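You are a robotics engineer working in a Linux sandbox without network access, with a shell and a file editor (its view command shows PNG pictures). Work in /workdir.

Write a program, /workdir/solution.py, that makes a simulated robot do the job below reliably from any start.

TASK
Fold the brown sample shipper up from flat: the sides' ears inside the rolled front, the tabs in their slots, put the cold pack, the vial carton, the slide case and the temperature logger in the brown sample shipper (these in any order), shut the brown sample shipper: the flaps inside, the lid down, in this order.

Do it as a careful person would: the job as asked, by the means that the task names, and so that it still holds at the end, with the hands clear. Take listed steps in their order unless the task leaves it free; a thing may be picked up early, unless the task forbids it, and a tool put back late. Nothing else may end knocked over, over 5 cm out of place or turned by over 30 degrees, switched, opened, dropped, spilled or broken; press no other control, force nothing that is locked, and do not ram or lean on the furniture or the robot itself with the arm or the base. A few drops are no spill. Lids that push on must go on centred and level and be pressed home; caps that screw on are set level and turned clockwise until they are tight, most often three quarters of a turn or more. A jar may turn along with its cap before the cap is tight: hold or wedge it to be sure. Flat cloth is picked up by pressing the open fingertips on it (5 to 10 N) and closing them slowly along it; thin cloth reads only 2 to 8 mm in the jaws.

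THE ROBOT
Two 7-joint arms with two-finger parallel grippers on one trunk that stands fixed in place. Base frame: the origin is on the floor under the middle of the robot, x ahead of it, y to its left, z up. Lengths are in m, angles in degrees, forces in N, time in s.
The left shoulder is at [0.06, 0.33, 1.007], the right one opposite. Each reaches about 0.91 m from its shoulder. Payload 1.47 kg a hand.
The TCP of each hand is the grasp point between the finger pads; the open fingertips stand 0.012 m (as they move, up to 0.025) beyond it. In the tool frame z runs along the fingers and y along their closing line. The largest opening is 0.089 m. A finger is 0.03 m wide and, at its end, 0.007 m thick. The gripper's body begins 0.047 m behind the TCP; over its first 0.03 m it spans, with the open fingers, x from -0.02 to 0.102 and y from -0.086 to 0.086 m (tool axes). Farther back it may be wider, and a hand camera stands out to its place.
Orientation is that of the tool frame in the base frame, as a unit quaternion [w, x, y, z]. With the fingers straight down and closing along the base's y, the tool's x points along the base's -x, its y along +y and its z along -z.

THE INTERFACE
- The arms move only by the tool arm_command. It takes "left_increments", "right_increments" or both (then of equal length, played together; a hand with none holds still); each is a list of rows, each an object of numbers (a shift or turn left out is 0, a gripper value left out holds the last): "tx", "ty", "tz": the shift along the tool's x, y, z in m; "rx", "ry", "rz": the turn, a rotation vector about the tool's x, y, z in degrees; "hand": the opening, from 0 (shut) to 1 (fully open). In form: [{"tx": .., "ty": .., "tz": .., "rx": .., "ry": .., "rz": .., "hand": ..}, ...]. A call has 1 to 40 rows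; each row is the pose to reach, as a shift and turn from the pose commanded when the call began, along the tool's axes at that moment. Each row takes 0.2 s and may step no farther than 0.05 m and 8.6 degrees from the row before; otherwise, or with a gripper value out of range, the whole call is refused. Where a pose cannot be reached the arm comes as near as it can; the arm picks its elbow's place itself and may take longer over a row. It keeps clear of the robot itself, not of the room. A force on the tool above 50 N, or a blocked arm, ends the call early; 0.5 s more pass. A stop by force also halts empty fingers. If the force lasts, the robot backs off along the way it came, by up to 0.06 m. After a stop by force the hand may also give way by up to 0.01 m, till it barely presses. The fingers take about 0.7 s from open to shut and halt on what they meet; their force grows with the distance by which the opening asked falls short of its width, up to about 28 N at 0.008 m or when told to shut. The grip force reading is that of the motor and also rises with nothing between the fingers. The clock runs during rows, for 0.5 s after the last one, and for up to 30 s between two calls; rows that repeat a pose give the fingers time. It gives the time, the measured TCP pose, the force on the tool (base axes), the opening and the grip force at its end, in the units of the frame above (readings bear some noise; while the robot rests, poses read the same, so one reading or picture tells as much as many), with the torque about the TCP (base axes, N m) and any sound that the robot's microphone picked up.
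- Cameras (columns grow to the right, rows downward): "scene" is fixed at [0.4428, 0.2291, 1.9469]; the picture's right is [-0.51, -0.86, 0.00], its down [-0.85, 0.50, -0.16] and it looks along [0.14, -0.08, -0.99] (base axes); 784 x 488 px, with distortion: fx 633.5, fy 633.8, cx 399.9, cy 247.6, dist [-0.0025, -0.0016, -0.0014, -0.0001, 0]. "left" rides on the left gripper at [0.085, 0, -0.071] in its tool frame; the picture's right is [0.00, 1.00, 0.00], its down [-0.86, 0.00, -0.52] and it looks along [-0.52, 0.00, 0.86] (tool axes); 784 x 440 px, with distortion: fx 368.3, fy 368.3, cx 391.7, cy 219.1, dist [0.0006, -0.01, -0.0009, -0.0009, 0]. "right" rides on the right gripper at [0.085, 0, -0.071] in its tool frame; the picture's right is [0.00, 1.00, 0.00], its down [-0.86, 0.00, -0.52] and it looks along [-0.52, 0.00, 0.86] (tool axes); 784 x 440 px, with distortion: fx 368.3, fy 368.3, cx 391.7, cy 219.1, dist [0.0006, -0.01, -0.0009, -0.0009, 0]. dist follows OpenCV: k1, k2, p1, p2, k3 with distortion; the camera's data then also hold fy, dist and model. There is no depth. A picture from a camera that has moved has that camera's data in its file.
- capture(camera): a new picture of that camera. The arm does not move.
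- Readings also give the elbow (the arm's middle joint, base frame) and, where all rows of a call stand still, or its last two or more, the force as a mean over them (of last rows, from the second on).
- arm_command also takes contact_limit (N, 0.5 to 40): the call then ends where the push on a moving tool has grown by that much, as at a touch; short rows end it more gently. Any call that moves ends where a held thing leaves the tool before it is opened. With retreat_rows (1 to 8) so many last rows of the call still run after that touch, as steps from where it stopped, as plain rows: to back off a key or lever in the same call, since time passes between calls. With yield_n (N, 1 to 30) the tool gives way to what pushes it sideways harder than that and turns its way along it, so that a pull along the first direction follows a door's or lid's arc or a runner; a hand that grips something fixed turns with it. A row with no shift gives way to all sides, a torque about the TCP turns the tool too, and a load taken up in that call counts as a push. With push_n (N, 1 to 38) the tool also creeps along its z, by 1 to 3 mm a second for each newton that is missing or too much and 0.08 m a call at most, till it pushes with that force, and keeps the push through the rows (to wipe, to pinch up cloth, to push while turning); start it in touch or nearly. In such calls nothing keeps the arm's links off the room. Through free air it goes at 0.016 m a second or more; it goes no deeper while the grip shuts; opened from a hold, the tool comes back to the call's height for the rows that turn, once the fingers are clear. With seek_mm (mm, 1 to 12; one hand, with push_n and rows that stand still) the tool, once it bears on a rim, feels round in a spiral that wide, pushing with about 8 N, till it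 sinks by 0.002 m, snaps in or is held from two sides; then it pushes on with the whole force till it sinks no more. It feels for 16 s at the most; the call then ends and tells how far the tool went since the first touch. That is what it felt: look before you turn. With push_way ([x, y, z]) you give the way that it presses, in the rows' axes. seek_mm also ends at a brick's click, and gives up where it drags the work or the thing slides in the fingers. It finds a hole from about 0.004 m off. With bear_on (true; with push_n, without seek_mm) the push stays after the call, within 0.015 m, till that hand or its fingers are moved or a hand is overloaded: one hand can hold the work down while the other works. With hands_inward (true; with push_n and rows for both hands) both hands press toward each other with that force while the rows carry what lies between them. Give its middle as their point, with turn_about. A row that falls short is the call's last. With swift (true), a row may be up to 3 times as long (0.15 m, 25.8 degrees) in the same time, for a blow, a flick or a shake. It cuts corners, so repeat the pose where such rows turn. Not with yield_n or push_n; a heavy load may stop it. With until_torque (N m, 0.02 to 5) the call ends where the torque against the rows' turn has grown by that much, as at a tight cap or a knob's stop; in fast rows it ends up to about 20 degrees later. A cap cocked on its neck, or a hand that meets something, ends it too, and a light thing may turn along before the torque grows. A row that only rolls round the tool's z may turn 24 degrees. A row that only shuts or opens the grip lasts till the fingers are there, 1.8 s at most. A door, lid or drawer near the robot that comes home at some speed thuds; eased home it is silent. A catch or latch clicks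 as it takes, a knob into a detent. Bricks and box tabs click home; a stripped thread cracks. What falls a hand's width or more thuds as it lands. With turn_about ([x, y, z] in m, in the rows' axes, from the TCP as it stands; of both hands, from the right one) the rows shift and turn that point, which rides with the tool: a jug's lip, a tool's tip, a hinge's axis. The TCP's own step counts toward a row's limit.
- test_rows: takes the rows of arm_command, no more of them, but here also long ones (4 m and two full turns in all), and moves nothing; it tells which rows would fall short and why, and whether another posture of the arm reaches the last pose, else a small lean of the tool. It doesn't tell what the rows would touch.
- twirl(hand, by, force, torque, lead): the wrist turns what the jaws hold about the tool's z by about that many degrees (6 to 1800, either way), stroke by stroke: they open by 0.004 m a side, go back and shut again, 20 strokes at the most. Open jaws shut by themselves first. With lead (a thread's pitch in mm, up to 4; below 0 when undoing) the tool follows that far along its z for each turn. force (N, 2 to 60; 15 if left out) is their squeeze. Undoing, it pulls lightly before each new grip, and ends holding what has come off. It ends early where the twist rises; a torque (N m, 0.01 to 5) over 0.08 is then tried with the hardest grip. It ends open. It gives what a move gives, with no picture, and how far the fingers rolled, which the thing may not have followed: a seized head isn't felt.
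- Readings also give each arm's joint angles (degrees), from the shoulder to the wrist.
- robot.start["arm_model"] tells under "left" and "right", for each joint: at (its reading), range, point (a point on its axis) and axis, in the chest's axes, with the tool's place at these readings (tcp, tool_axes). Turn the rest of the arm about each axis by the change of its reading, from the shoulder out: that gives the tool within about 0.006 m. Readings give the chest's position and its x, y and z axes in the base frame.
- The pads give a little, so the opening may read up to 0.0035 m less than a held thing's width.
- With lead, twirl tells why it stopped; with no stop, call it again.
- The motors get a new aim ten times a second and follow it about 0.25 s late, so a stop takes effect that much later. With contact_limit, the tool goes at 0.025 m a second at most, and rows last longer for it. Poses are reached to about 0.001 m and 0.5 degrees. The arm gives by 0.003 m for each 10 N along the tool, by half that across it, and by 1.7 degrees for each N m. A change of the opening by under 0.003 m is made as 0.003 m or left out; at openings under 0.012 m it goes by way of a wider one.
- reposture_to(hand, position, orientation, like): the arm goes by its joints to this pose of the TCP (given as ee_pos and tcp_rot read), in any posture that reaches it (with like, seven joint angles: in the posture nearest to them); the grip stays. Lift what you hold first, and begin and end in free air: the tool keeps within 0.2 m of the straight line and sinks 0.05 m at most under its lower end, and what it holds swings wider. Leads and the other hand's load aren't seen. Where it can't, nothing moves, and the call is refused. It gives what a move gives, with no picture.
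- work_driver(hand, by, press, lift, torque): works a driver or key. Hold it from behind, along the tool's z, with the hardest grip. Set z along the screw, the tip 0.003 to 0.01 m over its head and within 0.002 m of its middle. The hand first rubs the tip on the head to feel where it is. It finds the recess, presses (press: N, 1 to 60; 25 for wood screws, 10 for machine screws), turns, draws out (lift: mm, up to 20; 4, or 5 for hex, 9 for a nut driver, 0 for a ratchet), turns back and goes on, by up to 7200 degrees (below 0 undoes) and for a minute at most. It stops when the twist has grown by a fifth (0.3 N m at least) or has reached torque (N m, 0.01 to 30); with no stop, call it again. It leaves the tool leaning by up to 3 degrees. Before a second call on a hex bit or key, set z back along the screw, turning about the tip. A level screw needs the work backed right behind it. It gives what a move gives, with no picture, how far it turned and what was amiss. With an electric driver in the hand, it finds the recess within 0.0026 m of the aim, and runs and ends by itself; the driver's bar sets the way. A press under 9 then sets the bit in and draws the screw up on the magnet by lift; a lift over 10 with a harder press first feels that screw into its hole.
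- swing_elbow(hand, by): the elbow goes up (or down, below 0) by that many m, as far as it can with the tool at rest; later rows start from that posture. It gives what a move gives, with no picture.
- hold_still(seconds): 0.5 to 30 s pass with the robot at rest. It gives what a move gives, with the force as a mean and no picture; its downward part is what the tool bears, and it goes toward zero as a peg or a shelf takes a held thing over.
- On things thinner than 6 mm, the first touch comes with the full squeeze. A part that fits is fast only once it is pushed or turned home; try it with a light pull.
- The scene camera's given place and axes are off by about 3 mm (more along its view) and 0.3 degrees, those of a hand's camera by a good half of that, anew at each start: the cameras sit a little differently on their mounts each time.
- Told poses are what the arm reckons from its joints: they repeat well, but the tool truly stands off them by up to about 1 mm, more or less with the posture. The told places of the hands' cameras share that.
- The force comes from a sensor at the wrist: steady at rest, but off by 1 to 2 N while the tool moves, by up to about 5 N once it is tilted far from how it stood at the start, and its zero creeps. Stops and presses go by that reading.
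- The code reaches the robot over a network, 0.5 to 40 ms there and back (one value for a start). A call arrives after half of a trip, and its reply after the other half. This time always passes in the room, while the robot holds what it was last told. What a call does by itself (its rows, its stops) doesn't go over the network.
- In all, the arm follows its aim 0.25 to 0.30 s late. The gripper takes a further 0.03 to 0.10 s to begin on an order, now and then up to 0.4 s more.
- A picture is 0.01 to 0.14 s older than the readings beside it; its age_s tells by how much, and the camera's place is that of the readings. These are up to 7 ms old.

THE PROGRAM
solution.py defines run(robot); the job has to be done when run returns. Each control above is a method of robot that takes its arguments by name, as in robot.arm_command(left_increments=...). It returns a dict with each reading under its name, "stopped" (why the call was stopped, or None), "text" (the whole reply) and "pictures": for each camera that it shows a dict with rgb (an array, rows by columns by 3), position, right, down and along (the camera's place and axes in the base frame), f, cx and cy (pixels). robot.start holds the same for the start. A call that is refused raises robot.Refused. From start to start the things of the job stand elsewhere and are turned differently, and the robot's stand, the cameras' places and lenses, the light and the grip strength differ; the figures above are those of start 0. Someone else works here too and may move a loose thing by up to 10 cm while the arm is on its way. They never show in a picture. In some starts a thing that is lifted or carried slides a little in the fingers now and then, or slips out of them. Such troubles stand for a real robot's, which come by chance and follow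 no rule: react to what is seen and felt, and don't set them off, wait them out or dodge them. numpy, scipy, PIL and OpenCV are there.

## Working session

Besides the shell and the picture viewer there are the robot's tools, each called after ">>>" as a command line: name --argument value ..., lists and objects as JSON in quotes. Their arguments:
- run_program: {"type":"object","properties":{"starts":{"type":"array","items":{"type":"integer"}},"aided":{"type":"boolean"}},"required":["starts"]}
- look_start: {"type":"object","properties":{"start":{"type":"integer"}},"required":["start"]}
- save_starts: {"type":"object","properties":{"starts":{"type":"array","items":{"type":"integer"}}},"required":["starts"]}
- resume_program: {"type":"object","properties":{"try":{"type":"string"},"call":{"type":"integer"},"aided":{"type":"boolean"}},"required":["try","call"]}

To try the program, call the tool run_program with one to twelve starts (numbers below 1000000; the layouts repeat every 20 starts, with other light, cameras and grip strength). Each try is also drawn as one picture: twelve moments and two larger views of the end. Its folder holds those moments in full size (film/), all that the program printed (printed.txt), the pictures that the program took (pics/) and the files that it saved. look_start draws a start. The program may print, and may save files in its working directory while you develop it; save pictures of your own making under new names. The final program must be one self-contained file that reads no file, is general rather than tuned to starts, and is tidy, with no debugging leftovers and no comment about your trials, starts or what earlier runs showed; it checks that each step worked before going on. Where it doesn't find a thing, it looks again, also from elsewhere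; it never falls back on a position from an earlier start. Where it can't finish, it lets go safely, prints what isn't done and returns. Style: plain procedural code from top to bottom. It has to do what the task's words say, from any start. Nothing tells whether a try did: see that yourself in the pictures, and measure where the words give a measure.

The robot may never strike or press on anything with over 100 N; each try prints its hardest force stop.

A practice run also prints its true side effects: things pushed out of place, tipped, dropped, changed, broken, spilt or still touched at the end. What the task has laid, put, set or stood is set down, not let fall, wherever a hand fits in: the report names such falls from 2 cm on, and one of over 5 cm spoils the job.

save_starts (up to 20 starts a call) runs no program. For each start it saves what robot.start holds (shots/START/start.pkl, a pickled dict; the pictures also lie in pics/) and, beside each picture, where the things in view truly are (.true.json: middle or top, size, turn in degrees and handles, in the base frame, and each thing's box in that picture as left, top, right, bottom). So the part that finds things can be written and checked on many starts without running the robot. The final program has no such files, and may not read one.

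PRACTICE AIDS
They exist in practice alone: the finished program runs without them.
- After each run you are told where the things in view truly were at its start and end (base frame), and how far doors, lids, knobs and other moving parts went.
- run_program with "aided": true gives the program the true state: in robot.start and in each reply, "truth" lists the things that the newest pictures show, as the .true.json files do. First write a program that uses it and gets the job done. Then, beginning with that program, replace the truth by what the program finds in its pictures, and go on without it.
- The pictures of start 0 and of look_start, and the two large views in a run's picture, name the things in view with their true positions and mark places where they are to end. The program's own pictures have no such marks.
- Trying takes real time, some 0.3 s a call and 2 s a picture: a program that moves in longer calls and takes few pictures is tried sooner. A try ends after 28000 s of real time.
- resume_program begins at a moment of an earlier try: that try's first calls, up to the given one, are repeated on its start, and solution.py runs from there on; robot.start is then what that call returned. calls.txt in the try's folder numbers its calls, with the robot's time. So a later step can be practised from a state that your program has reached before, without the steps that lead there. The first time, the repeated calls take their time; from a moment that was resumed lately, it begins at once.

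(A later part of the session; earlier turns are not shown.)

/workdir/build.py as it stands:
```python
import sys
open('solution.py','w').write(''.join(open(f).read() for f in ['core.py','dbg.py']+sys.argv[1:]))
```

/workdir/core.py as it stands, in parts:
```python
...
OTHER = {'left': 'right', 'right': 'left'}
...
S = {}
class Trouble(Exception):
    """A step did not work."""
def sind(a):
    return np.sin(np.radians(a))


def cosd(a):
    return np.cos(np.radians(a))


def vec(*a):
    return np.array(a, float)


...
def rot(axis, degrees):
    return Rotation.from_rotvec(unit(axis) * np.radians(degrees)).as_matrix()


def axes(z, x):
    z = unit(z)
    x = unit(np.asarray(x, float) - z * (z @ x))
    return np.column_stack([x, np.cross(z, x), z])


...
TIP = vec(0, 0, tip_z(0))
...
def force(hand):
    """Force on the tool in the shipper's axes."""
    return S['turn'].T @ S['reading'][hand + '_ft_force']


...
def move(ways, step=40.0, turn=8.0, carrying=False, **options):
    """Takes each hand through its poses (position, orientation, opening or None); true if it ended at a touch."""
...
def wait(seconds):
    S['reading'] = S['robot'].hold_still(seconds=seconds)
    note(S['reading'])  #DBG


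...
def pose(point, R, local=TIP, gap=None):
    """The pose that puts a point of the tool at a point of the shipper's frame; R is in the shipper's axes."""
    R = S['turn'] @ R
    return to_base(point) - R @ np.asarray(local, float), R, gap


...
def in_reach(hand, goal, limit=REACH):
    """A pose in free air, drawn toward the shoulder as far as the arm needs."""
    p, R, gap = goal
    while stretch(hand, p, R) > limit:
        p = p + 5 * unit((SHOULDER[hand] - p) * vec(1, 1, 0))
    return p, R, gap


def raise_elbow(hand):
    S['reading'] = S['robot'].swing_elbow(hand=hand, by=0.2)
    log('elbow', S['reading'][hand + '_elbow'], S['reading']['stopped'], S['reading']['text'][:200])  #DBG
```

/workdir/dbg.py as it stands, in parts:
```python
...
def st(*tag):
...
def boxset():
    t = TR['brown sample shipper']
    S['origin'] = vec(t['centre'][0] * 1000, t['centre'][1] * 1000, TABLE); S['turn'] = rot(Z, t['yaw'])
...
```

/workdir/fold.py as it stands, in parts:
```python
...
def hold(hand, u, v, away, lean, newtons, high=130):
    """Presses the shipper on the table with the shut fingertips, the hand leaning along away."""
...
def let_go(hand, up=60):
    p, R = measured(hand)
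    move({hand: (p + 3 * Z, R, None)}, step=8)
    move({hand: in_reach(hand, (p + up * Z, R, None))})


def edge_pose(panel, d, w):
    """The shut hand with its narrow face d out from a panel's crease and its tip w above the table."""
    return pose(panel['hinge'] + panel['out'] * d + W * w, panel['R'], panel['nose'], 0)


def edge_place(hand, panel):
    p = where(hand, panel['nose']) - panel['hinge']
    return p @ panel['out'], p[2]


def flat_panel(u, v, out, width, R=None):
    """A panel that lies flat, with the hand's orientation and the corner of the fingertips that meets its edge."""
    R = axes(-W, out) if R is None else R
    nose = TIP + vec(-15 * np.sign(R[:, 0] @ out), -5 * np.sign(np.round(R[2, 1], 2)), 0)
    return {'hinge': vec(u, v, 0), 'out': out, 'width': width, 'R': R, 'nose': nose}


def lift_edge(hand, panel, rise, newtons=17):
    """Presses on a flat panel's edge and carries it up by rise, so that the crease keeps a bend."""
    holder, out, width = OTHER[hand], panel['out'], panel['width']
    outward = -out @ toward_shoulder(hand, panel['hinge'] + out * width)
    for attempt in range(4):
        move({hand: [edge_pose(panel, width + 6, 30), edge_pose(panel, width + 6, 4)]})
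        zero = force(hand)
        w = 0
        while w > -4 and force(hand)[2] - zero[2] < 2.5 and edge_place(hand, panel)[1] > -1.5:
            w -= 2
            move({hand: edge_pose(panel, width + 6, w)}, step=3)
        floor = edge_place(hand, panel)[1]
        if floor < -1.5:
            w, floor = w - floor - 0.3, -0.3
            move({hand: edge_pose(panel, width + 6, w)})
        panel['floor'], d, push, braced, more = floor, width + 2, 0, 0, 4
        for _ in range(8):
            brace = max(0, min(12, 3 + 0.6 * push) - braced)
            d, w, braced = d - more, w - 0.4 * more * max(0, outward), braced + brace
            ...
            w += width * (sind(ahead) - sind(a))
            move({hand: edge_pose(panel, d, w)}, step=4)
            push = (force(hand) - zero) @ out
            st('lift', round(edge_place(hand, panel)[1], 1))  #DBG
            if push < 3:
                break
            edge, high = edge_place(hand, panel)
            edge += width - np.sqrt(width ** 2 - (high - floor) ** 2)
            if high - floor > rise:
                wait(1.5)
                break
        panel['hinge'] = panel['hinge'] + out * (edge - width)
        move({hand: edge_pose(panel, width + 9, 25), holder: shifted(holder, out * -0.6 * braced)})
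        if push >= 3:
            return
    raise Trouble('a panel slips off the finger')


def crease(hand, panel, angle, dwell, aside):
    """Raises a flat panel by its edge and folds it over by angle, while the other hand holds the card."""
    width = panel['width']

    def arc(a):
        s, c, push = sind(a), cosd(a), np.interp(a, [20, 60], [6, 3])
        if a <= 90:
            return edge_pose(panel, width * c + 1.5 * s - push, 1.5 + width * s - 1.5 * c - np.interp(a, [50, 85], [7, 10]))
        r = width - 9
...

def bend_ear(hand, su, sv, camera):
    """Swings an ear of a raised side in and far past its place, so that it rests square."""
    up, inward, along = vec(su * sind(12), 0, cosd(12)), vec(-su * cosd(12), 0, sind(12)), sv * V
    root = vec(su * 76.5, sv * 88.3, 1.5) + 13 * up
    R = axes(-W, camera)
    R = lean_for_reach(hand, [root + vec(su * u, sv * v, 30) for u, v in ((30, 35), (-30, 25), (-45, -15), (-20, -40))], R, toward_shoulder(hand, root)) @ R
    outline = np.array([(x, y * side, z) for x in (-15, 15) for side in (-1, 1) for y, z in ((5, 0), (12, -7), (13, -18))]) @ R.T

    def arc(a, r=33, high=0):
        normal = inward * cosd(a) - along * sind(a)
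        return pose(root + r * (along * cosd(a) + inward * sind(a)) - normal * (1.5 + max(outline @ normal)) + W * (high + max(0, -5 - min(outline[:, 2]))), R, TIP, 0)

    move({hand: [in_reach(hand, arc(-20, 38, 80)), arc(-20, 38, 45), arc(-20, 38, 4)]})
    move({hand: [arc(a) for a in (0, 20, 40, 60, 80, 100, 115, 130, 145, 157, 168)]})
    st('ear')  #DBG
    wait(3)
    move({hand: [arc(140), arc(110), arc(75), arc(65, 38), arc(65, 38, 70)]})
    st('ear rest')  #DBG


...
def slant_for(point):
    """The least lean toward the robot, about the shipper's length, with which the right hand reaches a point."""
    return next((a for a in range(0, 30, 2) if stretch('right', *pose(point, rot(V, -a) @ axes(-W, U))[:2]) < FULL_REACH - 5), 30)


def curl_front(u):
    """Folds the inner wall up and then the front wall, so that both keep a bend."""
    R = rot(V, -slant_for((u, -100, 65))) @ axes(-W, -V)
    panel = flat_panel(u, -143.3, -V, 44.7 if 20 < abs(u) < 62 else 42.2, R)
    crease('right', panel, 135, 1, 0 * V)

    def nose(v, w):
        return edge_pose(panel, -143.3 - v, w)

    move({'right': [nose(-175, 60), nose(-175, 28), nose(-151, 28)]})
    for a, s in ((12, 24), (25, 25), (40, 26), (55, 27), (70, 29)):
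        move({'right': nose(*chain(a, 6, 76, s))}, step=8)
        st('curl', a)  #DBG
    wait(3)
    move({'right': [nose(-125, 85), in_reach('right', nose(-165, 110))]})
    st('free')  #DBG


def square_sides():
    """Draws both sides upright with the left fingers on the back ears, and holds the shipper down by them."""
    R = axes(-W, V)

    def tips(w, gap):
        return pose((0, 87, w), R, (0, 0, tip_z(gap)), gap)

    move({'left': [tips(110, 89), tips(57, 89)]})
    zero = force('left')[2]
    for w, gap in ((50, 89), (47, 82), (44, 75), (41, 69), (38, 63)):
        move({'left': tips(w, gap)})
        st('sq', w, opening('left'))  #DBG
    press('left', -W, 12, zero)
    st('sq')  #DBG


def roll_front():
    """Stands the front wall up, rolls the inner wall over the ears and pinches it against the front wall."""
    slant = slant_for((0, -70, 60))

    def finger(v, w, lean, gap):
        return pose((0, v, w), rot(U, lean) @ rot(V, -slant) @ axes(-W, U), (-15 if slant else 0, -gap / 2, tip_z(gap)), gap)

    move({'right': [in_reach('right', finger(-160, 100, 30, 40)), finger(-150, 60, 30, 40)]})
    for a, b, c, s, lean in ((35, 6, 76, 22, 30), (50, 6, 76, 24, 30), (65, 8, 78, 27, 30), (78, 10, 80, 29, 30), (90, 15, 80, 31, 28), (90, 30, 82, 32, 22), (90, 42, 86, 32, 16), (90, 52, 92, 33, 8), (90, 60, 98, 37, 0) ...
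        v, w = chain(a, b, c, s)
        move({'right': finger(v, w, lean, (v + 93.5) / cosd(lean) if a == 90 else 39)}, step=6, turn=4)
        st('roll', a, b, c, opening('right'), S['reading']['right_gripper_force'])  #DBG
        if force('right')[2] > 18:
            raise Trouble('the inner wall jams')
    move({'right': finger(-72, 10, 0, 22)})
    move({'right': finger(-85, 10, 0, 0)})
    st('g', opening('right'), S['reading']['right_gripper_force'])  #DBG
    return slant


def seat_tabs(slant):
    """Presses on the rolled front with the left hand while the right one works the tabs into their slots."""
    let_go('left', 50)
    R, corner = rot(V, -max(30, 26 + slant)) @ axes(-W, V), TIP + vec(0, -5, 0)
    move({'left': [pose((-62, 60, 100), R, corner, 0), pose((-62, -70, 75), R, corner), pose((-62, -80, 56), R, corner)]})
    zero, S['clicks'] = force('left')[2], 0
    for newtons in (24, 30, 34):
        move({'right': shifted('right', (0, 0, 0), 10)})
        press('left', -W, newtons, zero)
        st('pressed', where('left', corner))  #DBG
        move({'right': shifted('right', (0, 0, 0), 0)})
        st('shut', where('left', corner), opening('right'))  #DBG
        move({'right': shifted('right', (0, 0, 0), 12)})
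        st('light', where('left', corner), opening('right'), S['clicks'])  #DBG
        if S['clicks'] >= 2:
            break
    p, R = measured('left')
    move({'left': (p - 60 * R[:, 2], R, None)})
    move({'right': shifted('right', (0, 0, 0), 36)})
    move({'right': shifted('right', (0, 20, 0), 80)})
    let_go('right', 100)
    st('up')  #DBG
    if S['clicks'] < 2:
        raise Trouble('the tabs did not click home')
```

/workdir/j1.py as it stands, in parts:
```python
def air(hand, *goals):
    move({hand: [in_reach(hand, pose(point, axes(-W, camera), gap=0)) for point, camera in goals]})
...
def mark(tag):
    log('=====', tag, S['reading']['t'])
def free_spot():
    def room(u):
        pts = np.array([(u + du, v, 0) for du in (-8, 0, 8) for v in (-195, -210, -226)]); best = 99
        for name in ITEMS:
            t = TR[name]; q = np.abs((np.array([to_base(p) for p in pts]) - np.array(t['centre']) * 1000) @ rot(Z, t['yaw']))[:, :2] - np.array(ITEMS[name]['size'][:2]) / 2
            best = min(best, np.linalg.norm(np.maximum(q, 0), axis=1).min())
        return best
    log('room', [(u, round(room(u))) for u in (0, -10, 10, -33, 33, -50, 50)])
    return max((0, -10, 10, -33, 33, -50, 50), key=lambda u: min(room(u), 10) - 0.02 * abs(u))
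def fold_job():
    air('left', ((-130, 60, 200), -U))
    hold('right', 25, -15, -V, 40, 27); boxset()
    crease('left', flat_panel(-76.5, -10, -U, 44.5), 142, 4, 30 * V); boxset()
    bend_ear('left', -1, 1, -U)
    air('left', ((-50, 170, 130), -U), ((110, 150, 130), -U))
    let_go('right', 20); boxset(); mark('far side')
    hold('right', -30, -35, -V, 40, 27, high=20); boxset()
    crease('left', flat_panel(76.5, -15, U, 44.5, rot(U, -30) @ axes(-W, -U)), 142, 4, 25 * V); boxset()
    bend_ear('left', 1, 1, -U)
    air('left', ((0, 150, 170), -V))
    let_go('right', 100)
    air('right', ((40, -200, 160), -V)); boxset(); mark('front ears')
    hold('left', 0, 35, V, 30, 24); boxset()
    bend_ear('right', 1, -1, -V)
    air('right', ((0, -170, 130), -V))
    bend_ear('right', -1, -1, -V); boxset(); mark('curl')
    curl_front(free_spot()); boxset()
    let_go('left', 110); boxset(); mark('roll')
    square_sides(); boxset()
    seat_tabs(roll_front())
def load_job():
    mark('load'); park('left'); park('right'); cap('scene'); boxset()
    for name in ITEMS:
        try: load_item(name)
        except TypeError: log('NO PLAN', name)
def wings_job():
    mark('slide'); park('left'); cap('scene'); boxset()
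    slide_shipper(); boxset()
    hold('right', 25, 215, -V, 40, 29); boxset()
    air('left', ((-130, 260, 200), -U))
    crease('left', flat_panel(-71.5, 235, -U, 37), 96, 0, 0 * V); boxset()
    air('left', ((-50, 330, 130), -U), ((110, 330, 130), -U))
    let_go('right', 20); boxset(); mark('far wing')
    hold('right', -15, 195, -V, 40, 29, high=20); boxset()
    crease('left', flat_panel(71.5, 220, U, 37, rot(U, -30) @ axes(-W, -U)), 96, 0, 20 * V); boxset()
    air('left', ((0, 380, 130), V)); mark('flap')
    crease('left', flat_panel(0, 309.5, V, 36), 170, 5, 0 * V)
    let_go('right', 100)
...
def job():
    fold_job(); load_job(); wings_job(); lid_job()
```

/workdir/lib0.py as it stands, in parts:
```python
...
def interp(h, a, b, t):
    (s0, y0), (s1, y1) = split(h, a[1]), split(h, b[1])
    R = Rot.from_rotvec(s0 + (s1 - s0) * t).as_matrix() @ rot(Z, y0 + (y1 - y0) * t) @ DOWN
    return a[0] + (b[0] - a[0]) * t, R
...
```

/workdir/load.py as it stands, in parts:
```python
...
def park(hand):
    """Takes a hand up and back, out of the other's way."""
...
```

View /workdir/v/a.png

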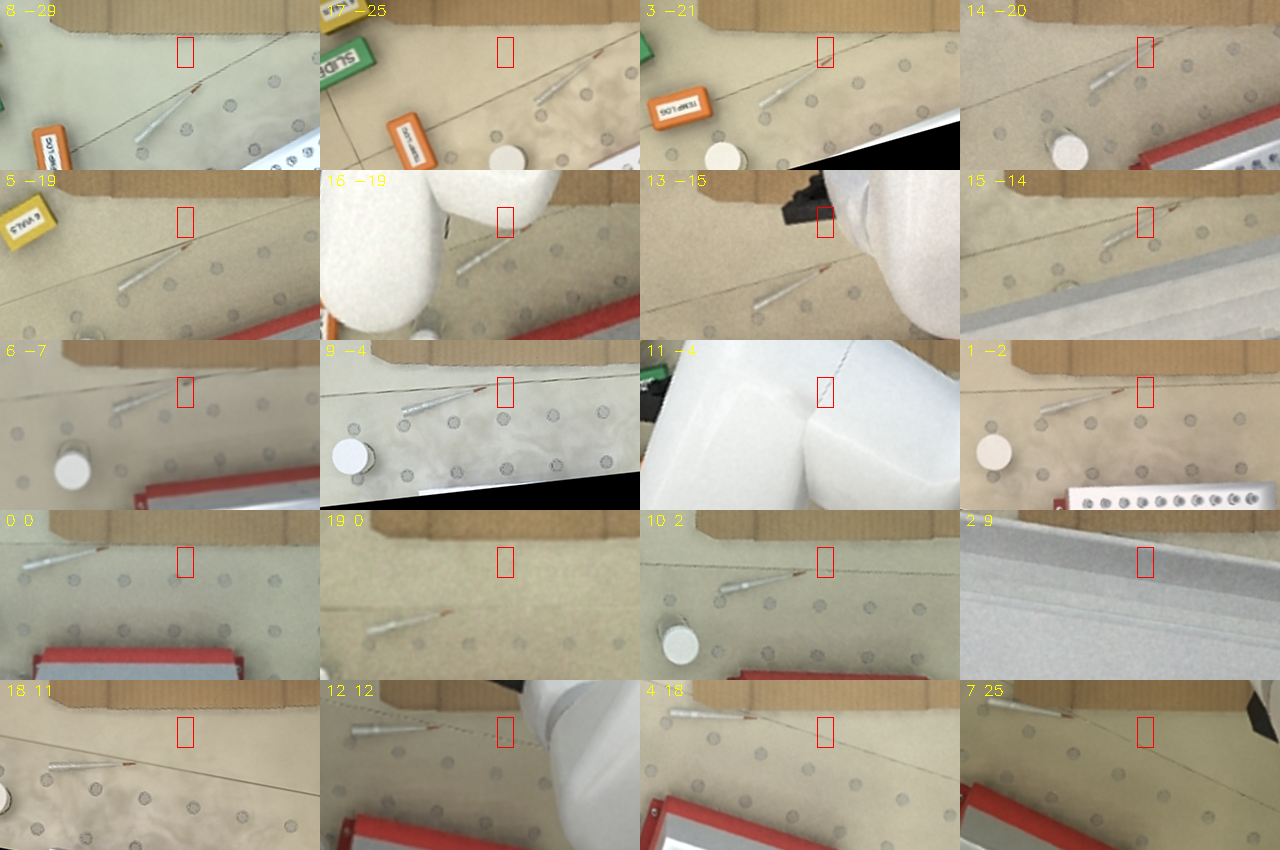

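```bash
cd /workdir
python3 - <<'E'
s=open('fold.py').read()
s=s.replace("""def flat_panel(u, v, out, width, R=None):""","""def flat_panel(u, v, out, width, R=None, rise=None, gap=6):""")
s=s.replace("""'R': R, 'nose': nose}""","""'R': R, 'nose': nose, 'rise': rise or 0.42 * width, 'start': width + gap}""")
s=s.replace("def lift_edge(hand, panel, rise, newtons=17):","def lift_edge(hand, panel, newtons=17):")
s=s.replace('''carries it up by rise, so that''','''carries it up, so that''')
s=s.replace("    holder, out, width = OTHER[hand], panel['out'], panel['width']","    holder, out, width, start = OTHER[hand], panel['out'], panel['width'], panel['start']")
s=s.replace("edge_pose(panel, width + 6, 30), edge_pose(panel, width + 6, 4)","edge_pose(panel, start, 30), edge_pose(panel, start, 4)")
s=s.replace("edge_pose(panel, width + 6, w)","edge_pose(panel, start, w)")
s=s.replace("if high - floor > rise:","if high - floor > panel['rise']:")
s=s.replace("move({hand: edge_pose(panel, width + 9, 25), holder","move({hand: edge_pose(panel, start + 3, 25), holder")
i=s.index('def crease'); j=s.index('def bend_ear')
s=s[:i]+'''def crease(hand, panel, angle, dwell, aside=0):
    """Raises a flat panel by its edge and folds it over by angle, while the other hand holds the card."""
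    width, start = panel['width'], panel['start']

    def arc(a):
        s, c, push = sind(a), cosd(a), np.interp(a, [20, 60], [6, 3])
        if a <= 90:
            d, w = width * c + 1.5 * s - push, 1.5 + width * s - 1.5 * c - np.interp(a, [50, 85], [7, 10])
        else:
            d, w = (width - 9) * c + (1.5 - push) * s, 1.5 + (width - 9) * s - (1.5 - push) * c
        return clear(d, w, np.interp(a, [45, 90], [0, 1]))

    def clear(d, w, part=1):
        p, R, gap = edge_pose(panel, d, w)
        return p + S['turn'] @ V * aside * part, R, gap

    move({hand: in_reach(hand, edge_pose(panel, start + 1, 70))})
    for attempt in range(3):
        lift_edge(hand, panel)
        move({hand: edge_pose(panel, start + 2, max(panel['floor'], 0) + 1)})
        st('free')  #DBG
        zero = force(hand)
        move({hand: arc(10)}, step=4)
        st('in')  #DBG
        move({hand: [arc(a) for a in (18, 27, 36, 45)]})
        st('45', S['reading'][hand + '_elbow'])  #DBG
        if (force(hand) - zero) @ panel['out'] > 2:
            break
        move({hand: edge_pose(panel, start + 3, 45)})
    else:
        raise Trouble('a panel does not come up')
    move({hand: [arc(a) for a in np.linspace(45, angle, 11)[1:]]})
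    st('max', np.array(edge_place(hand, panel)))  #DBG
    if dwell:
        wait(dwell)
    back = start - width / 2 - 4
    move({hand: [arc(a) for a in (120, 95) if a < angle] + [clear(back, width + 2), in_reach(hand, clear(back, 95))]})
    st('rest')  #DBG


'''+s[j:]
i=s.index('def curl_front'); j=s.index('def square_sides')
s=s[:i]+'''def curl_front(u):
    """Folds the inner wall up and then the front wall, so that both keep a bend."""
    R = rot(V, -slant_for((u, -100, 65))) @ axes(-W, -V)
    inner = flat_panel(u, -143.3, -V, 44.7 if 20 < abs(u) < 62 else 42.2, R, rise=29)
    crease('right', inner, 135, 1)
    crease('right', flat_panel(u, inner['hinge'][1] + 51.8, -V, 53.3, R, rise=26, gap=30), 80, 3)


'''+s[j:]
s=s.replace("""finger(-160, 100, 30, 40)), finger(-150, 60, 30, 40)]""","""finger(-160, 100, 30, 40)), finger(-148, 50, 30, 40)]""")
s=s.replace("((35, 6, 76, 22, 30), (50, 6, 76, 24, 30), (65, 8, 78, 27, 30), (78, 10, 80, 29, 30), (90, 15,","((35, 6, 70, 10, 30), (50, 6, 72, 10, 30), (65, 8, 74, 11, 30), (78, 10, 76, 13, 30), (88, 12, 78, 18, 30), (90, 15,")
i=s.index("    let_go('left', 50)"); j=s.index("    zero, S['clicks']")
s=s[:i]+'''    let_go('left', 50)
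    air('left', ((-30, 170, 130), V), ((-30, 170, 130), -U))
    R, corner = rot(U, -10) @ rot(V, -max(30, 28 + slant)) @ axes(-W, -U), TIP + vec(15, 0, 0)
    move({'left': [pose((-75, 0, 120), R, corner), pose((-64, -70, 75), R, corner), pose((-62, -85.5, 58), R, corner)]})
'''+s[j:]
s+='''

def fold_shipper():
    if S['turn'][1, 0] > -sind(10):
        air('left', ((110, 200, 130), -U))
        hold('right', -30, 20, -V, 40, 27); boxset()
        crease('left', flat_panel(76.5, 42, U, 44.5, rot(U, -30) @ axes(-W, -U)), 142, 4, 25); boxset()
        air('left', ((110, 200, 130), -U), ((-130, 200, 130), -U))
        let_go('right', 70)
    else:
        air('right', ((110, -120, 130), -U))
        hold('left', -30, 62, V, 40, 27); boxset()
        crease('right', flat_panel(76.5, 42, U, 44.5, rot(U, 30) @ axes(-W, -U)), 142, 4, -25); boxset()
        air('right', ((110, -150, 130), -U))
        let_go('left', 70)
        air('left', ((-130, 200, 130), -U))
    boxset(); mark('near side')
    hold('right', 25, -40, -V, 40, 27, high=75); boxset()
    crease('left', flat_panel(-76.5, -35, -U, 44.5), 142, 4, 30); boxset()
    air('left', ((-100, 190, 130), -U), ((-100, 190, 130), V))
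    bend_ear('left', -1, 1, V)
    bend_ear('left', 1, 1, V)
    air('left', ((0, 170, 170), V), ((0, 170, 170), -V))
    let_go('right', 100)
    air('right', ((40, -200, 160), -V)); boxset(); mark('front ears')
    hold('left', 0, 35, V, 30, 27); boxset()
    bend_ear('right', 1, -1, -V)
    air('right', ((0, -170, 130), -V))
    bend_ear('right', -1, -1, -V); boxset(); mark('curl')
    curl_front(free_spot()); boxset()
    let_go('left', 110); boxset(); mark('roll')
    square_sides(); boxset()
    seat_tabs(roll_front())
'''
open('fold.py','w').write(s)
s=open('core.py').read()
s=s[:s.index('\n\ndef raise_elbow')]
open('core.py','w').write(s)
s=open('j1.py').read()
i=s.index('def fold_job'); j=s.index('def load_job')
s=s[:i]+s[j:]
s=s.replace("fold_job();","park('left'); park('right'); fold_shipper();")
s=s.replace("(0, -10, 10, -33, 33, -50, 50)","(0, -15, 15, -32, 32, -42, 42, -52, 52, -69, 69)").replace("for du in (-8, 0, 8) for v in (-195, -210, -226)","for du in (-13, 0, 13) for v in (-188, -200, -213, -226)")
s=s.replace("96, 0, 0 * V","96, 0").replace("96, 0, 20 * V","96, 0, 20").replace("170, 5, 0 * V","170, 5")
open('j1.py','w').write(s)
E
python3 build.py fold.py load.py lid.py j1.py && python3 -c "import solution"
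```

```text
(no output)
```

>>> run_program --starts '[0,7,11,8]' --aided true

```text
start 0: the program ran to its end; ended at 520 s after 317 calls; force stops 1, the hardest at 57 N; side effects: shipper lid is still touched; shipper left dust is still touched; shipper right dust is still touched; picture: runs/045_start0/film.png
truly, at the start (base frame, m): brown sample shipper middle [0.583, 0.273, 0.851], turned 0.0 degrees; cold pack middle [0.534, -0.124, 0.858], turned -85.0 degrees; brown sample shipper inside top [0.583, 0.274, 0.853], turned 0.0 degrees; vial carton middle [0.564, -0.013, 0.861], turned 33.0 degrees; slide case middle [0.628, -0.052, 0.858], turned -91.0 degrees; temperature logger middle [0.73, -0.019, 0.858], turned -74.0 degrees; brown sample shipper left front ear middle [0.483, 0.156, 0.851], turned to -0.0 degrees (shut 90.0, open 0.0); brown sample shipper left side middle [0.483, 0.273, 0.851], turned to 0.0 degrees (shut 90.0, open 0.0); thumb nut middle [0.501, -0.403, 0.876], turned -90.0 degrees; brown sample shipper left back ear middle [0.484, 0.387, 0.851], turned to 0.0 degrees (shut 90.0, open 0.0); brown sample shipper front wall middle [0.582, 0.158, 0.851], turned to -0.0 degrees (shut 90.0, open 0.0); brown sample shipper wall top middle [0.582, 0.132, 0.851], turned to 0.0 degrees (shut 90.0, open 0.0); brown sample shipper inner wall middle [0.581, 0.107, 0.851], turned to 0.0 degrees (shut 90.0, open 0.0); purple vial middle [0.501, -0.445, 0.876], turned -90.0 degrees; thumb nut middle [0.585, -0.403, 0.876], turned -90.0 degrees; red vial middle [0.543, -0.445, 0.876], turned -90.0 degrees
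truly, at the end (base frame, m): brown sample shipper middle [0.598, -0.052, 0.852], turned -4.0 degrees; cold pack middle [0.572, -0.016, 0.862], turned -93.0 degrees; brown sample shipper inside top [0.598, -0.05, 0.853], turned -4.0 degrees; vial carton middle [0.602, -0.164, 0.861], turned -4.0 degrees; slide case middle [0.627, -0.084, 0.862], turned -94.0 degrees; temperature logger middle [0.566, -0.09, 0.861], turned -94.0 degrees; brown sample shipper left lid wing middle [0.521, -0.03, 0.95], turned to 71.2 degrees (shut 90.0, open 0.0); brown sample shipper right lid wing middle [0.675, -0.04, 0.95], turned to 76.6 degrees (shut 90.0, open 0.0); brown sample shipper lid middle [0.6, -0.021, 0.959], turned to 42.7 degrees (shut 90.0, open 0.0); brown sample shipper lid flap middle [0.595, -0.091, 1.007], turned to 100.2 degrees (shut 90.0, open 0.0); brown sample shipper right side middle [0.675, -0.057, 0.874], turned to 88.2 degrees (shut 90.0, open 0.0); brown sample shipper right front ear middle [0.64, -0.143, 0.875], turned to 89.6 degrees (shut 90.0, open 0.0); brown sample shipper wall top middle [0.592, -0.14, 0.898], turned to 69.7 degrees (shut 90.0, open 0.0); brown sample shipper left side middle [0.52, -0.047, 0.874], turned to 87.8 degrees (shut 90.0, open 0.0); brown sample shipper inner wall middle [0.592, -0.137, 0.877], turned to 108.8 degrees (shut 90.0, open 0.0); brown sample shipper front wall middle [0.592, -0.143, 0.874], turned to 89.8 degrees (shut 90.0, open 0.0)
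truly, parts that move: brown sample shipper left front ear turns from 90 (shut) to 0 (open) degrees: -0 at the start, -10.5 to 162.8 on the way, 89.7 at the end; brown sample shipper left side turns from 90 (shut) to 0 (open) degrees: 0 at the start, 0 to 139.5 on the way, 87.8 at the end; brown sample shipper left back ear turns from 90 (shut) to 0 (open) degrees: 0 at the start, -10.5 to 163.4 on the way, 91.7 at the end; brown sample shipper front wall turns from 90 (shut) to 0 (open) degrees: -0 at the start, -0.1 to 90.8 on the way, 89.8 at the end; brown sample shipper wall top turns from 90 (shut) to 0 (open) degrees: 0 at the start, 0 to 81.3 on the way, 69.7 at the end; brown sample shipper inner wall turns from 90 (shut) to 0 (open) degrees: 0 at the start, 0 to 139.3 on the way, 108.8 at the end; brown sample shipper left lid wing turns from 90 (shut) to 0 (open) degrees: 0 at the start, 0 to 95.2 on the way, 71.2 at the end; brown sample shipper back wall turns from 90 (shut) to 0 (open) degrees: -0 at the start, -1.9 to 0.3 on the way, -1.9 at the end
FAIL stopped in row 3 (left hand): the force on the tool passed its limit at 57 N (the readings are from after the stop); the commanded pose is now the measured one

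start 7: the program ran to its end; ended at 263 s after 150 calls; force stops 0; side effects: shipper front is still touched; shipper inner is still touched; picture: runs/045_start7/film.png
truly, at the start (base frame, m): brown sample shipper middle [0.453, 0.109, 0.851], turned 25.0 degrees; cold pack middle [0.374, -0.125, 0.858], turned -165.0 degrees; brown sample shipper inside top [0.452, 0.111, 0.853], turned 25.0 degrees; vial carton middle [0.457, -0.158, 0.861], turned -82.0 degrees; slide case middle [0.521, -0.19, 0.858], turned -106.0 degrees; temperature logger middle [0.634, -0.134, 0.858], turned 51.0 degrees; brown sample shipper left back ear middle [0.315, 0.171, 0.851], turned to 0.0 degrees (shut 90.0, open 0.0); brown sample shipper back wall middle [0.405, 0.213, 0.851], turned to -0.0 degrees (shut 90.0, open 0.0); brown sample shipper left side middle [0.362, 0.068, 0.851], turned to 0.0 degrees (shut 90.0, open 0.0); brown sample shipper left lid wing middle [0.277, 0.277, 0.851], turned to 0.0 degrees (shut 90.0, open 0.0); brown sample shipper lid middle [0.36, 0.312, 0.851], turned to -0.0 degrees (shut 90.0, open 0.0); brown sample shipper right back ear middle [0.495, 0.253, 0.851], turned to 0.0 degrees (shut 90.0, open 0.0); brown sample shipper right side middle [0.543, 0.15, 0.851], turned to 0.0 degrees (shut 90.0, open 0.0); brown sample shipper left front ear middle [0.411, -0.038, 0.851], turned to -0.0 degrees (shut 90.0, open 0.0); brown sample shipper front wall middle [0.5, 0.005, 0.851], turned to -0.0 degrees (shut 90.0, open 0.0); brown sample shipper right lid wing middle [0.44, 0.352, 0.851], turned to 0.0 degrees (shut 90.0, open 0.0)
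truly, at the end (base frame, m): brown sample shipper middle [0.453, 0.12, 0.852], turned 23.0 degrees; cold pack middle [0.374, -0.125, 0.858], turned -165.0 degrees; brown sample shipper inside top [0.452, 0.122, 0.854], turned 23.0 degrees; vial carton middle [0.457, -0.158, 0.861], turned -82.0 degrees; slide case middle [0.521, -0.19, 0.858], turned -106.0 degrees; temperature logger middle [0.634, -0.134, 0.858], turned 51.0 degrees; brown sample shipper inner wall middle [0.486, 0.042, 0.878], turned to 120.6 degrees (shut 90.0, open 0.0); brown sample shipper wall top middle [0.488, 0.039, 0.898], turned to 58.7 degrees (shut 90.0, open 0.0); brown sample shipper front wall middle [0.489, 0.036, 0.874], turned to 90.6 degrees (shut 90.0, open 0.0); brown sample shipper right front ear middle [0.531, 0.058, 0.873], turned to 90.0 degrees (shut 90.0, open 0.0); brown sample shipper left front ear middle [0.444, 0.02, 0.873], turned to 90.0 degrees (shut 90.0, open 0.0); brown sample shipper left side middle [0.383, 0.09, 0.875], turned to 92.0 degrees (shut 90.0, open 0.0); brown sample shipper right side middle [0.523, 0.15, 0.875], turned to 92.0 degrees (shut 90.0, open 0.0); used pipette tip middle [0.618, 0.043, 0.853], turned -161.0 degrees; brown sample shipper left back ear middle [0.372, 0.18, 0.875], turned to 92.7 degrees (shut 90.0, open 0.0); brown sample shipper right back ear middle [0.465, 0.22, 0.875], turned to 92.3 degrees (shut 90.0, open 0.0)
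truly, parts that move: brown sample shipper left back ear turns from 90 (shut) to 0 (open) degrees: 0 at the start, -2.8 to 162.8 on the way, 92.7 at the end; brown sample shipper back wall turns from 90 (shut) to 0 (open) degrees: -0 at the start, -0.9 to 0.2 on the way, -0.9 at the end; brown sample shipper left side turns from 90 (shut) to 0 (open) degrees: 0 at the start, 0 to 135.8 on the way, 92 at the end; brown sample shipper left lid wing turns from 90 (shut) to 0 (open) degrees: 0 at the start, 0 to 0 on the way, -0 at the end; brown sample shipper lid turns from 90 (shut) to 0 (open) degrees: -0 at the start, -0 to -0 on the way, -0 at the end; brown sample shipper right back ear turns from 90 (shut) to 0 (open) degrees: 0 at the start, -4.2 to 160.2 on the way, 92.3 at the end; brown sample shipper right side turns from 90 (shut) to 0 (open) degrees: 0 at the start, 0 to 136.5 on the way, 92 at the end; brown sample shipper left front ear turns from 90 (shut) to 0 (open) degrees: -0 at the start, -2.8 to 160.2 on the way, 90 at the end
FAIL the left hand cannot reach

start 11: the program ran to its end; ended at 531 s after 326 calls; force stops 0; side effects: none; picture: runs/045_start11/film.png
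truly, at the start (base frame, m): brown sample shipper middle [0.364, 0.125, 0.851], turned -4.0 degrees; cold pack middle [0.337, -0.121, 0.858], turned -80.0 degrees; brown sample shipper inside top [0.364, 0.127, 0.853], turned -4.0 degrees; vial carton middle [0.415, -0.096, 0.861], turned -148.0 degrees; slide case middle [0.482, -0.094, 0.858], turned -81.0 degrees; temperature logger middle [0.562, -0.109, 0.858], turned -105.0 degrees; brown sample shipper inner wall middle [0.354, -0.04, 0.851], turned to 0.0 degrees (shut 90.0, open 0.0); brown sample shipper right side middle [0.463, 0.119, 0.851], turned to 0.0 degrees (shut 90.0, open 0.0); brown sample shipper front wall middle [0.357, 0.011, 0.851], turned to -0.0 degrees (shut 90.0, open 0.0); brown sample shipper wall top middle [0.355, -0.015, 0.851], turned to 0.0 degrees (shut 90.0, open 0.0); brown sample shipper left side middle [0.265, 0.131, 0.851], turned to -0.0 degrees (shut 90.0, open 0.0); brown sample shipper right front ear middle [0.455, 0.003, 0.851], turned to -0.0 degrees (shut 90.0, open 0.0); brown sample shipper back wall middle [0.371, 0.239, 0.851], turned to -0.0 degrees (shut 90.0, open 0.0); brown sample shipper left front ear middle [0.258, 0.015, 0.851], turned to -0.0 degrees (shut 90.0, open 0.0); brown sample shipper right back ear middle [0.469, 0.233, 0.851], turned to 0.0 degrees (shut 90.0, open 0.0); hand pipette middle [0.64, -0.35, 0.985], turned -90.0 degrees
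truly, at the end (base frame, m): brown sample shipper inside top [0.366, -0.101, 0.853], turned -1.0 degrees; brown sample shipper wall top middle [0.366, -0.191, 0.897], turned to 83.2 degrees (shut 90.0, open 0.0); thumb nut middle [0.351, -0.453, 0.876], turned -90.0 degrees; brown sample shipper front wall middle [0.365, -0.194, 0.874], turned to 89.4 degrees (shut 90.0, open 0.0); brown sample shipper inner wall middle [0.366, -0.187, 0.875], turned to 95.8 degrees (shut 90.0, open 0.0); purple vial middle [0.351, -0.495, 0.876], turned -90.0 degrees; thumb nut middle [0.435, -0.453, 0.876], turned -90.0 degrees; red vial middle [0.393, -0.495, 0.876], turned -90.0 degrees; thermometer middle [0.519, -0.453, 0.904], turned -90.0 degrees; brown sample shipper lid middle [0.367, -0.098, 0.894], turned to 91.3 degrees (shut 90.0, open 0.0); brown sample shipper left lid wing middle [0.294, -0.1, 0.876], turned to 87.5 degrees (shut 90.0, open 0.0); brown sample shipper left side middle [0.29, -0.102, 0.874], turned to 89.3 degrees (shut 90.0, open 0.0); yellow vial middle [0.435, -0.495, 0.876], turned -90.0 degrees; blue vial middle [0.393, -0.537, 0.876], turned -90.0 degrees; vial holder middle [0.435, -0.495, 0.888], turned -90.0 degrees; green vial middle [0.477, -0.495, 0.876], turned -90.0 degrees
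truly, parts that move: brown sample shipper inner wall turns from 90 (shut) to 0 (open) degrees: 0 at the start, 0 to 140.6 on the way, 95.8 at the end; brown sample shipper right side turns from 90 (shut) to 0 (open) degrees: 0 at the start, 0 to 137.6 on the way, 89.2 at the end; brown sample shipper front wall turns from 90 (shut) to 0 (open) degrees: -0 at the start, -0.2 to 90.8 on the way, 89.4 at the end; brown sample shipper wall top turns from 90 (shut) to 0 (open) degrees: 0 at the start, 0 to 85.5 on the way, 83.2 at the end; brown sample shipper left side turns from 90 (shut) to 0 (open) degrees: -0 at the start, -0.1 to 137.9 on the way, 89.3 at the end; brown sample shipper right front ear turns from 90 (shut) to 0 (open) degrees: -0 at the start, -6.6 to 161.9 on the way, 89.6 at the end; brown sample shipper back wall turns from 90 (shut) to 0 (open) degrees: -0 at the start, -2.6 to 0.2 on the way, -1.9 at the end; brown sample shipper left front ear turns from 90 (shut) to 0 (open) degrees: -0 at the start, -7.1 to 162.4 on the way, 89.6 at the end

start 8: the program ran to its end; ended at 500 s after 303 calls; force stops 1, the hardest at 57 N; side effects: shipper lid is still touched; shipper right dust is still touched; shipper left dust is still touched; picture: runs/045_start8/film.png
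truly, at the start (base frame, m): brown sample shipper middle [0.405, 0.064, 0.851], turned -29.0 degrees; cold pack middle [0.331, -0.214, 0.858], turned -138.0 degrees; brown sample shipper inside top [0.406, 0.065, 0.853], turned -29.0 degrees; vial carton middle [0.414, -0.199, 0.861], turned -83.0 degrees; slide case middle [0.469, -0.238, 0.858], turned 87.0 degrees; temperature logger middle [0.551, -0.178, 0.858], turned 162.0 degrees; brown sample shipper right front ear middle [0.436, -0.086, 0.851], turned to -0.0 degrees (shut 90.0, open 0.0); brown sample shipper inner wall middle [0.326, -0.081, 0.851], turned to 0.0 degrees (shut 90.0, open 0.0); sample pot cap middle [0.619, -0.146, 0.901], turned -90.0 degrees; brown sample shipper wall top middle [0.338, -0.059, 0.851], turned to 0.0 degrees (shut 90.0, open 0.0); brown sample shipper left side middle [0.318, 0.112, 0.851], turned to 0.0 degrees (shut 90.0, open 0.0); brown sample shipper front wall middle [0.351, -0.036, 0.851], turned to -0.0 degrees (shut 90.0, open 0.0); brown sample shipper back wall middle [0.46, 0.164, 0.851], turned to -0.0 degrees (shut 90.0, open 0.0); sample pot middle [0.619, -0.146, 0.877], turned -90.0 degrees; brown sample shipper left back ear middle [0.373, 0.211, 0.851], turned to 0.0 degrees (shut 90.0, open 0.0); brown sample shipper right side middle [0.492, 0.016, 0.851], turned to 0.0 degrees (shut 90.0, open 0.0)
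truly, at the end (base frame, m): brown sample shipper middle [0.416, -0.123, 0.852], turned -4.0 degrees; cold pack middle [0.392, -0.085, 0.862], turned -94.0 degrees; brown sample shipper inside top [0.417, -0.121, 0.853], turned -4.0 degrees; vial carton middle [0.451, -0.079, 0.864], turned -93.0 degrees; slide case middle [0.445, -0.154, 0.862], turned 86.0 degrees; temperature logger middle [0.385, -0.161, 0.861], turned 86.0 degrees; brown sample shipper right lid wing middle [0.488, -0.111, 0.949], turned to 94.7 degrees (shut 90.0, open 0.0); brown sample shipper left lid wing middle [0.341, -0.101, 0.95], turned to 75.0 degrees (shut 90.0, open 0.0); brown sample shipper lid flap middle [0.414, -0.162, 1.006], turned to 100.4 degrees (shut 90.0, open 0.0); brown sample shipper lid middle [0.419, -0.092, 0.959], turned to 43.1 degrees (shut 90.0, open 0.0); brown sample shipper right side middle [0.493, -0.128, 0.874], turned to 89.0 degrees (shut 90.0, open 0.0); brown sample shipper left side middle [0.339, -0.117, 0.874], turned to 87.9 degrees (shut 90.0, open 0.0); brown sample shipper wall top middle [0.411, -0.211, 0.898], turned to 72.4 degrees (shut 90.0, open 0.0); brown sample shipper right front ear middle [0.459, -0.214, 0.875], turned to 89.6 degrees (shut 90.0, open 0.0); brown sample shipper left front ear middle [0.362, -0.207, 0.875], turned to 90.1 degrees (shut 90.0, open 0.0); sample pot cap middle [0.619, -0.146, 0.901], turned -90.0 degrees
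truly, parts that move: brown sample shipper right front ear turns from 90 (shut) to 0 (open) degrees: -0 at the start, -2.7 to 162.3 on the way, 89.6 at the end; brown sample shipper inner wall turns from 90 (shut) to 0 (open) degrees: 0 at the start, 0 to 140.2 on the way, 106.3 at the end; brown sample shipper wall top turns from 90 (shut) to 0 (open) degrees: 0 at the start, 0 to 81.6 on the way, 72.4 at the end; brown sample shipper left side turns from 90 (shut) to 0 (open) degrees: 0 at the start, 0 to 138.1 on the way, 87.9 at the end; brown sample shipper front wall turns from 90 (shut) to 0 (open) degrees: -0 at the start, -0.1 to 90.8 on the way, 89.5 at the end; brown sample shipper back wall turns from 90 (shut) to 0 (open) degrees: -0 at the start, -1.6 to 0.3 on the way, 0 at the end; brown sample shipper left back ear turns from 90 (shut) to 0 (open) degrees: 0 at the start, -7.6 to 161.1 on the way, 91.2 at the end; brown sample shipper right side turns from 90 (shut) to 0 (open) degrees: 0 at the start, 0 to 135.7 on the way, 89 at the end
FAIL stopped in row 2 (left hand): the force on the tool passed its limit at 57 N (the readings are from after the stop); the commanded pose is now the measured one
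```

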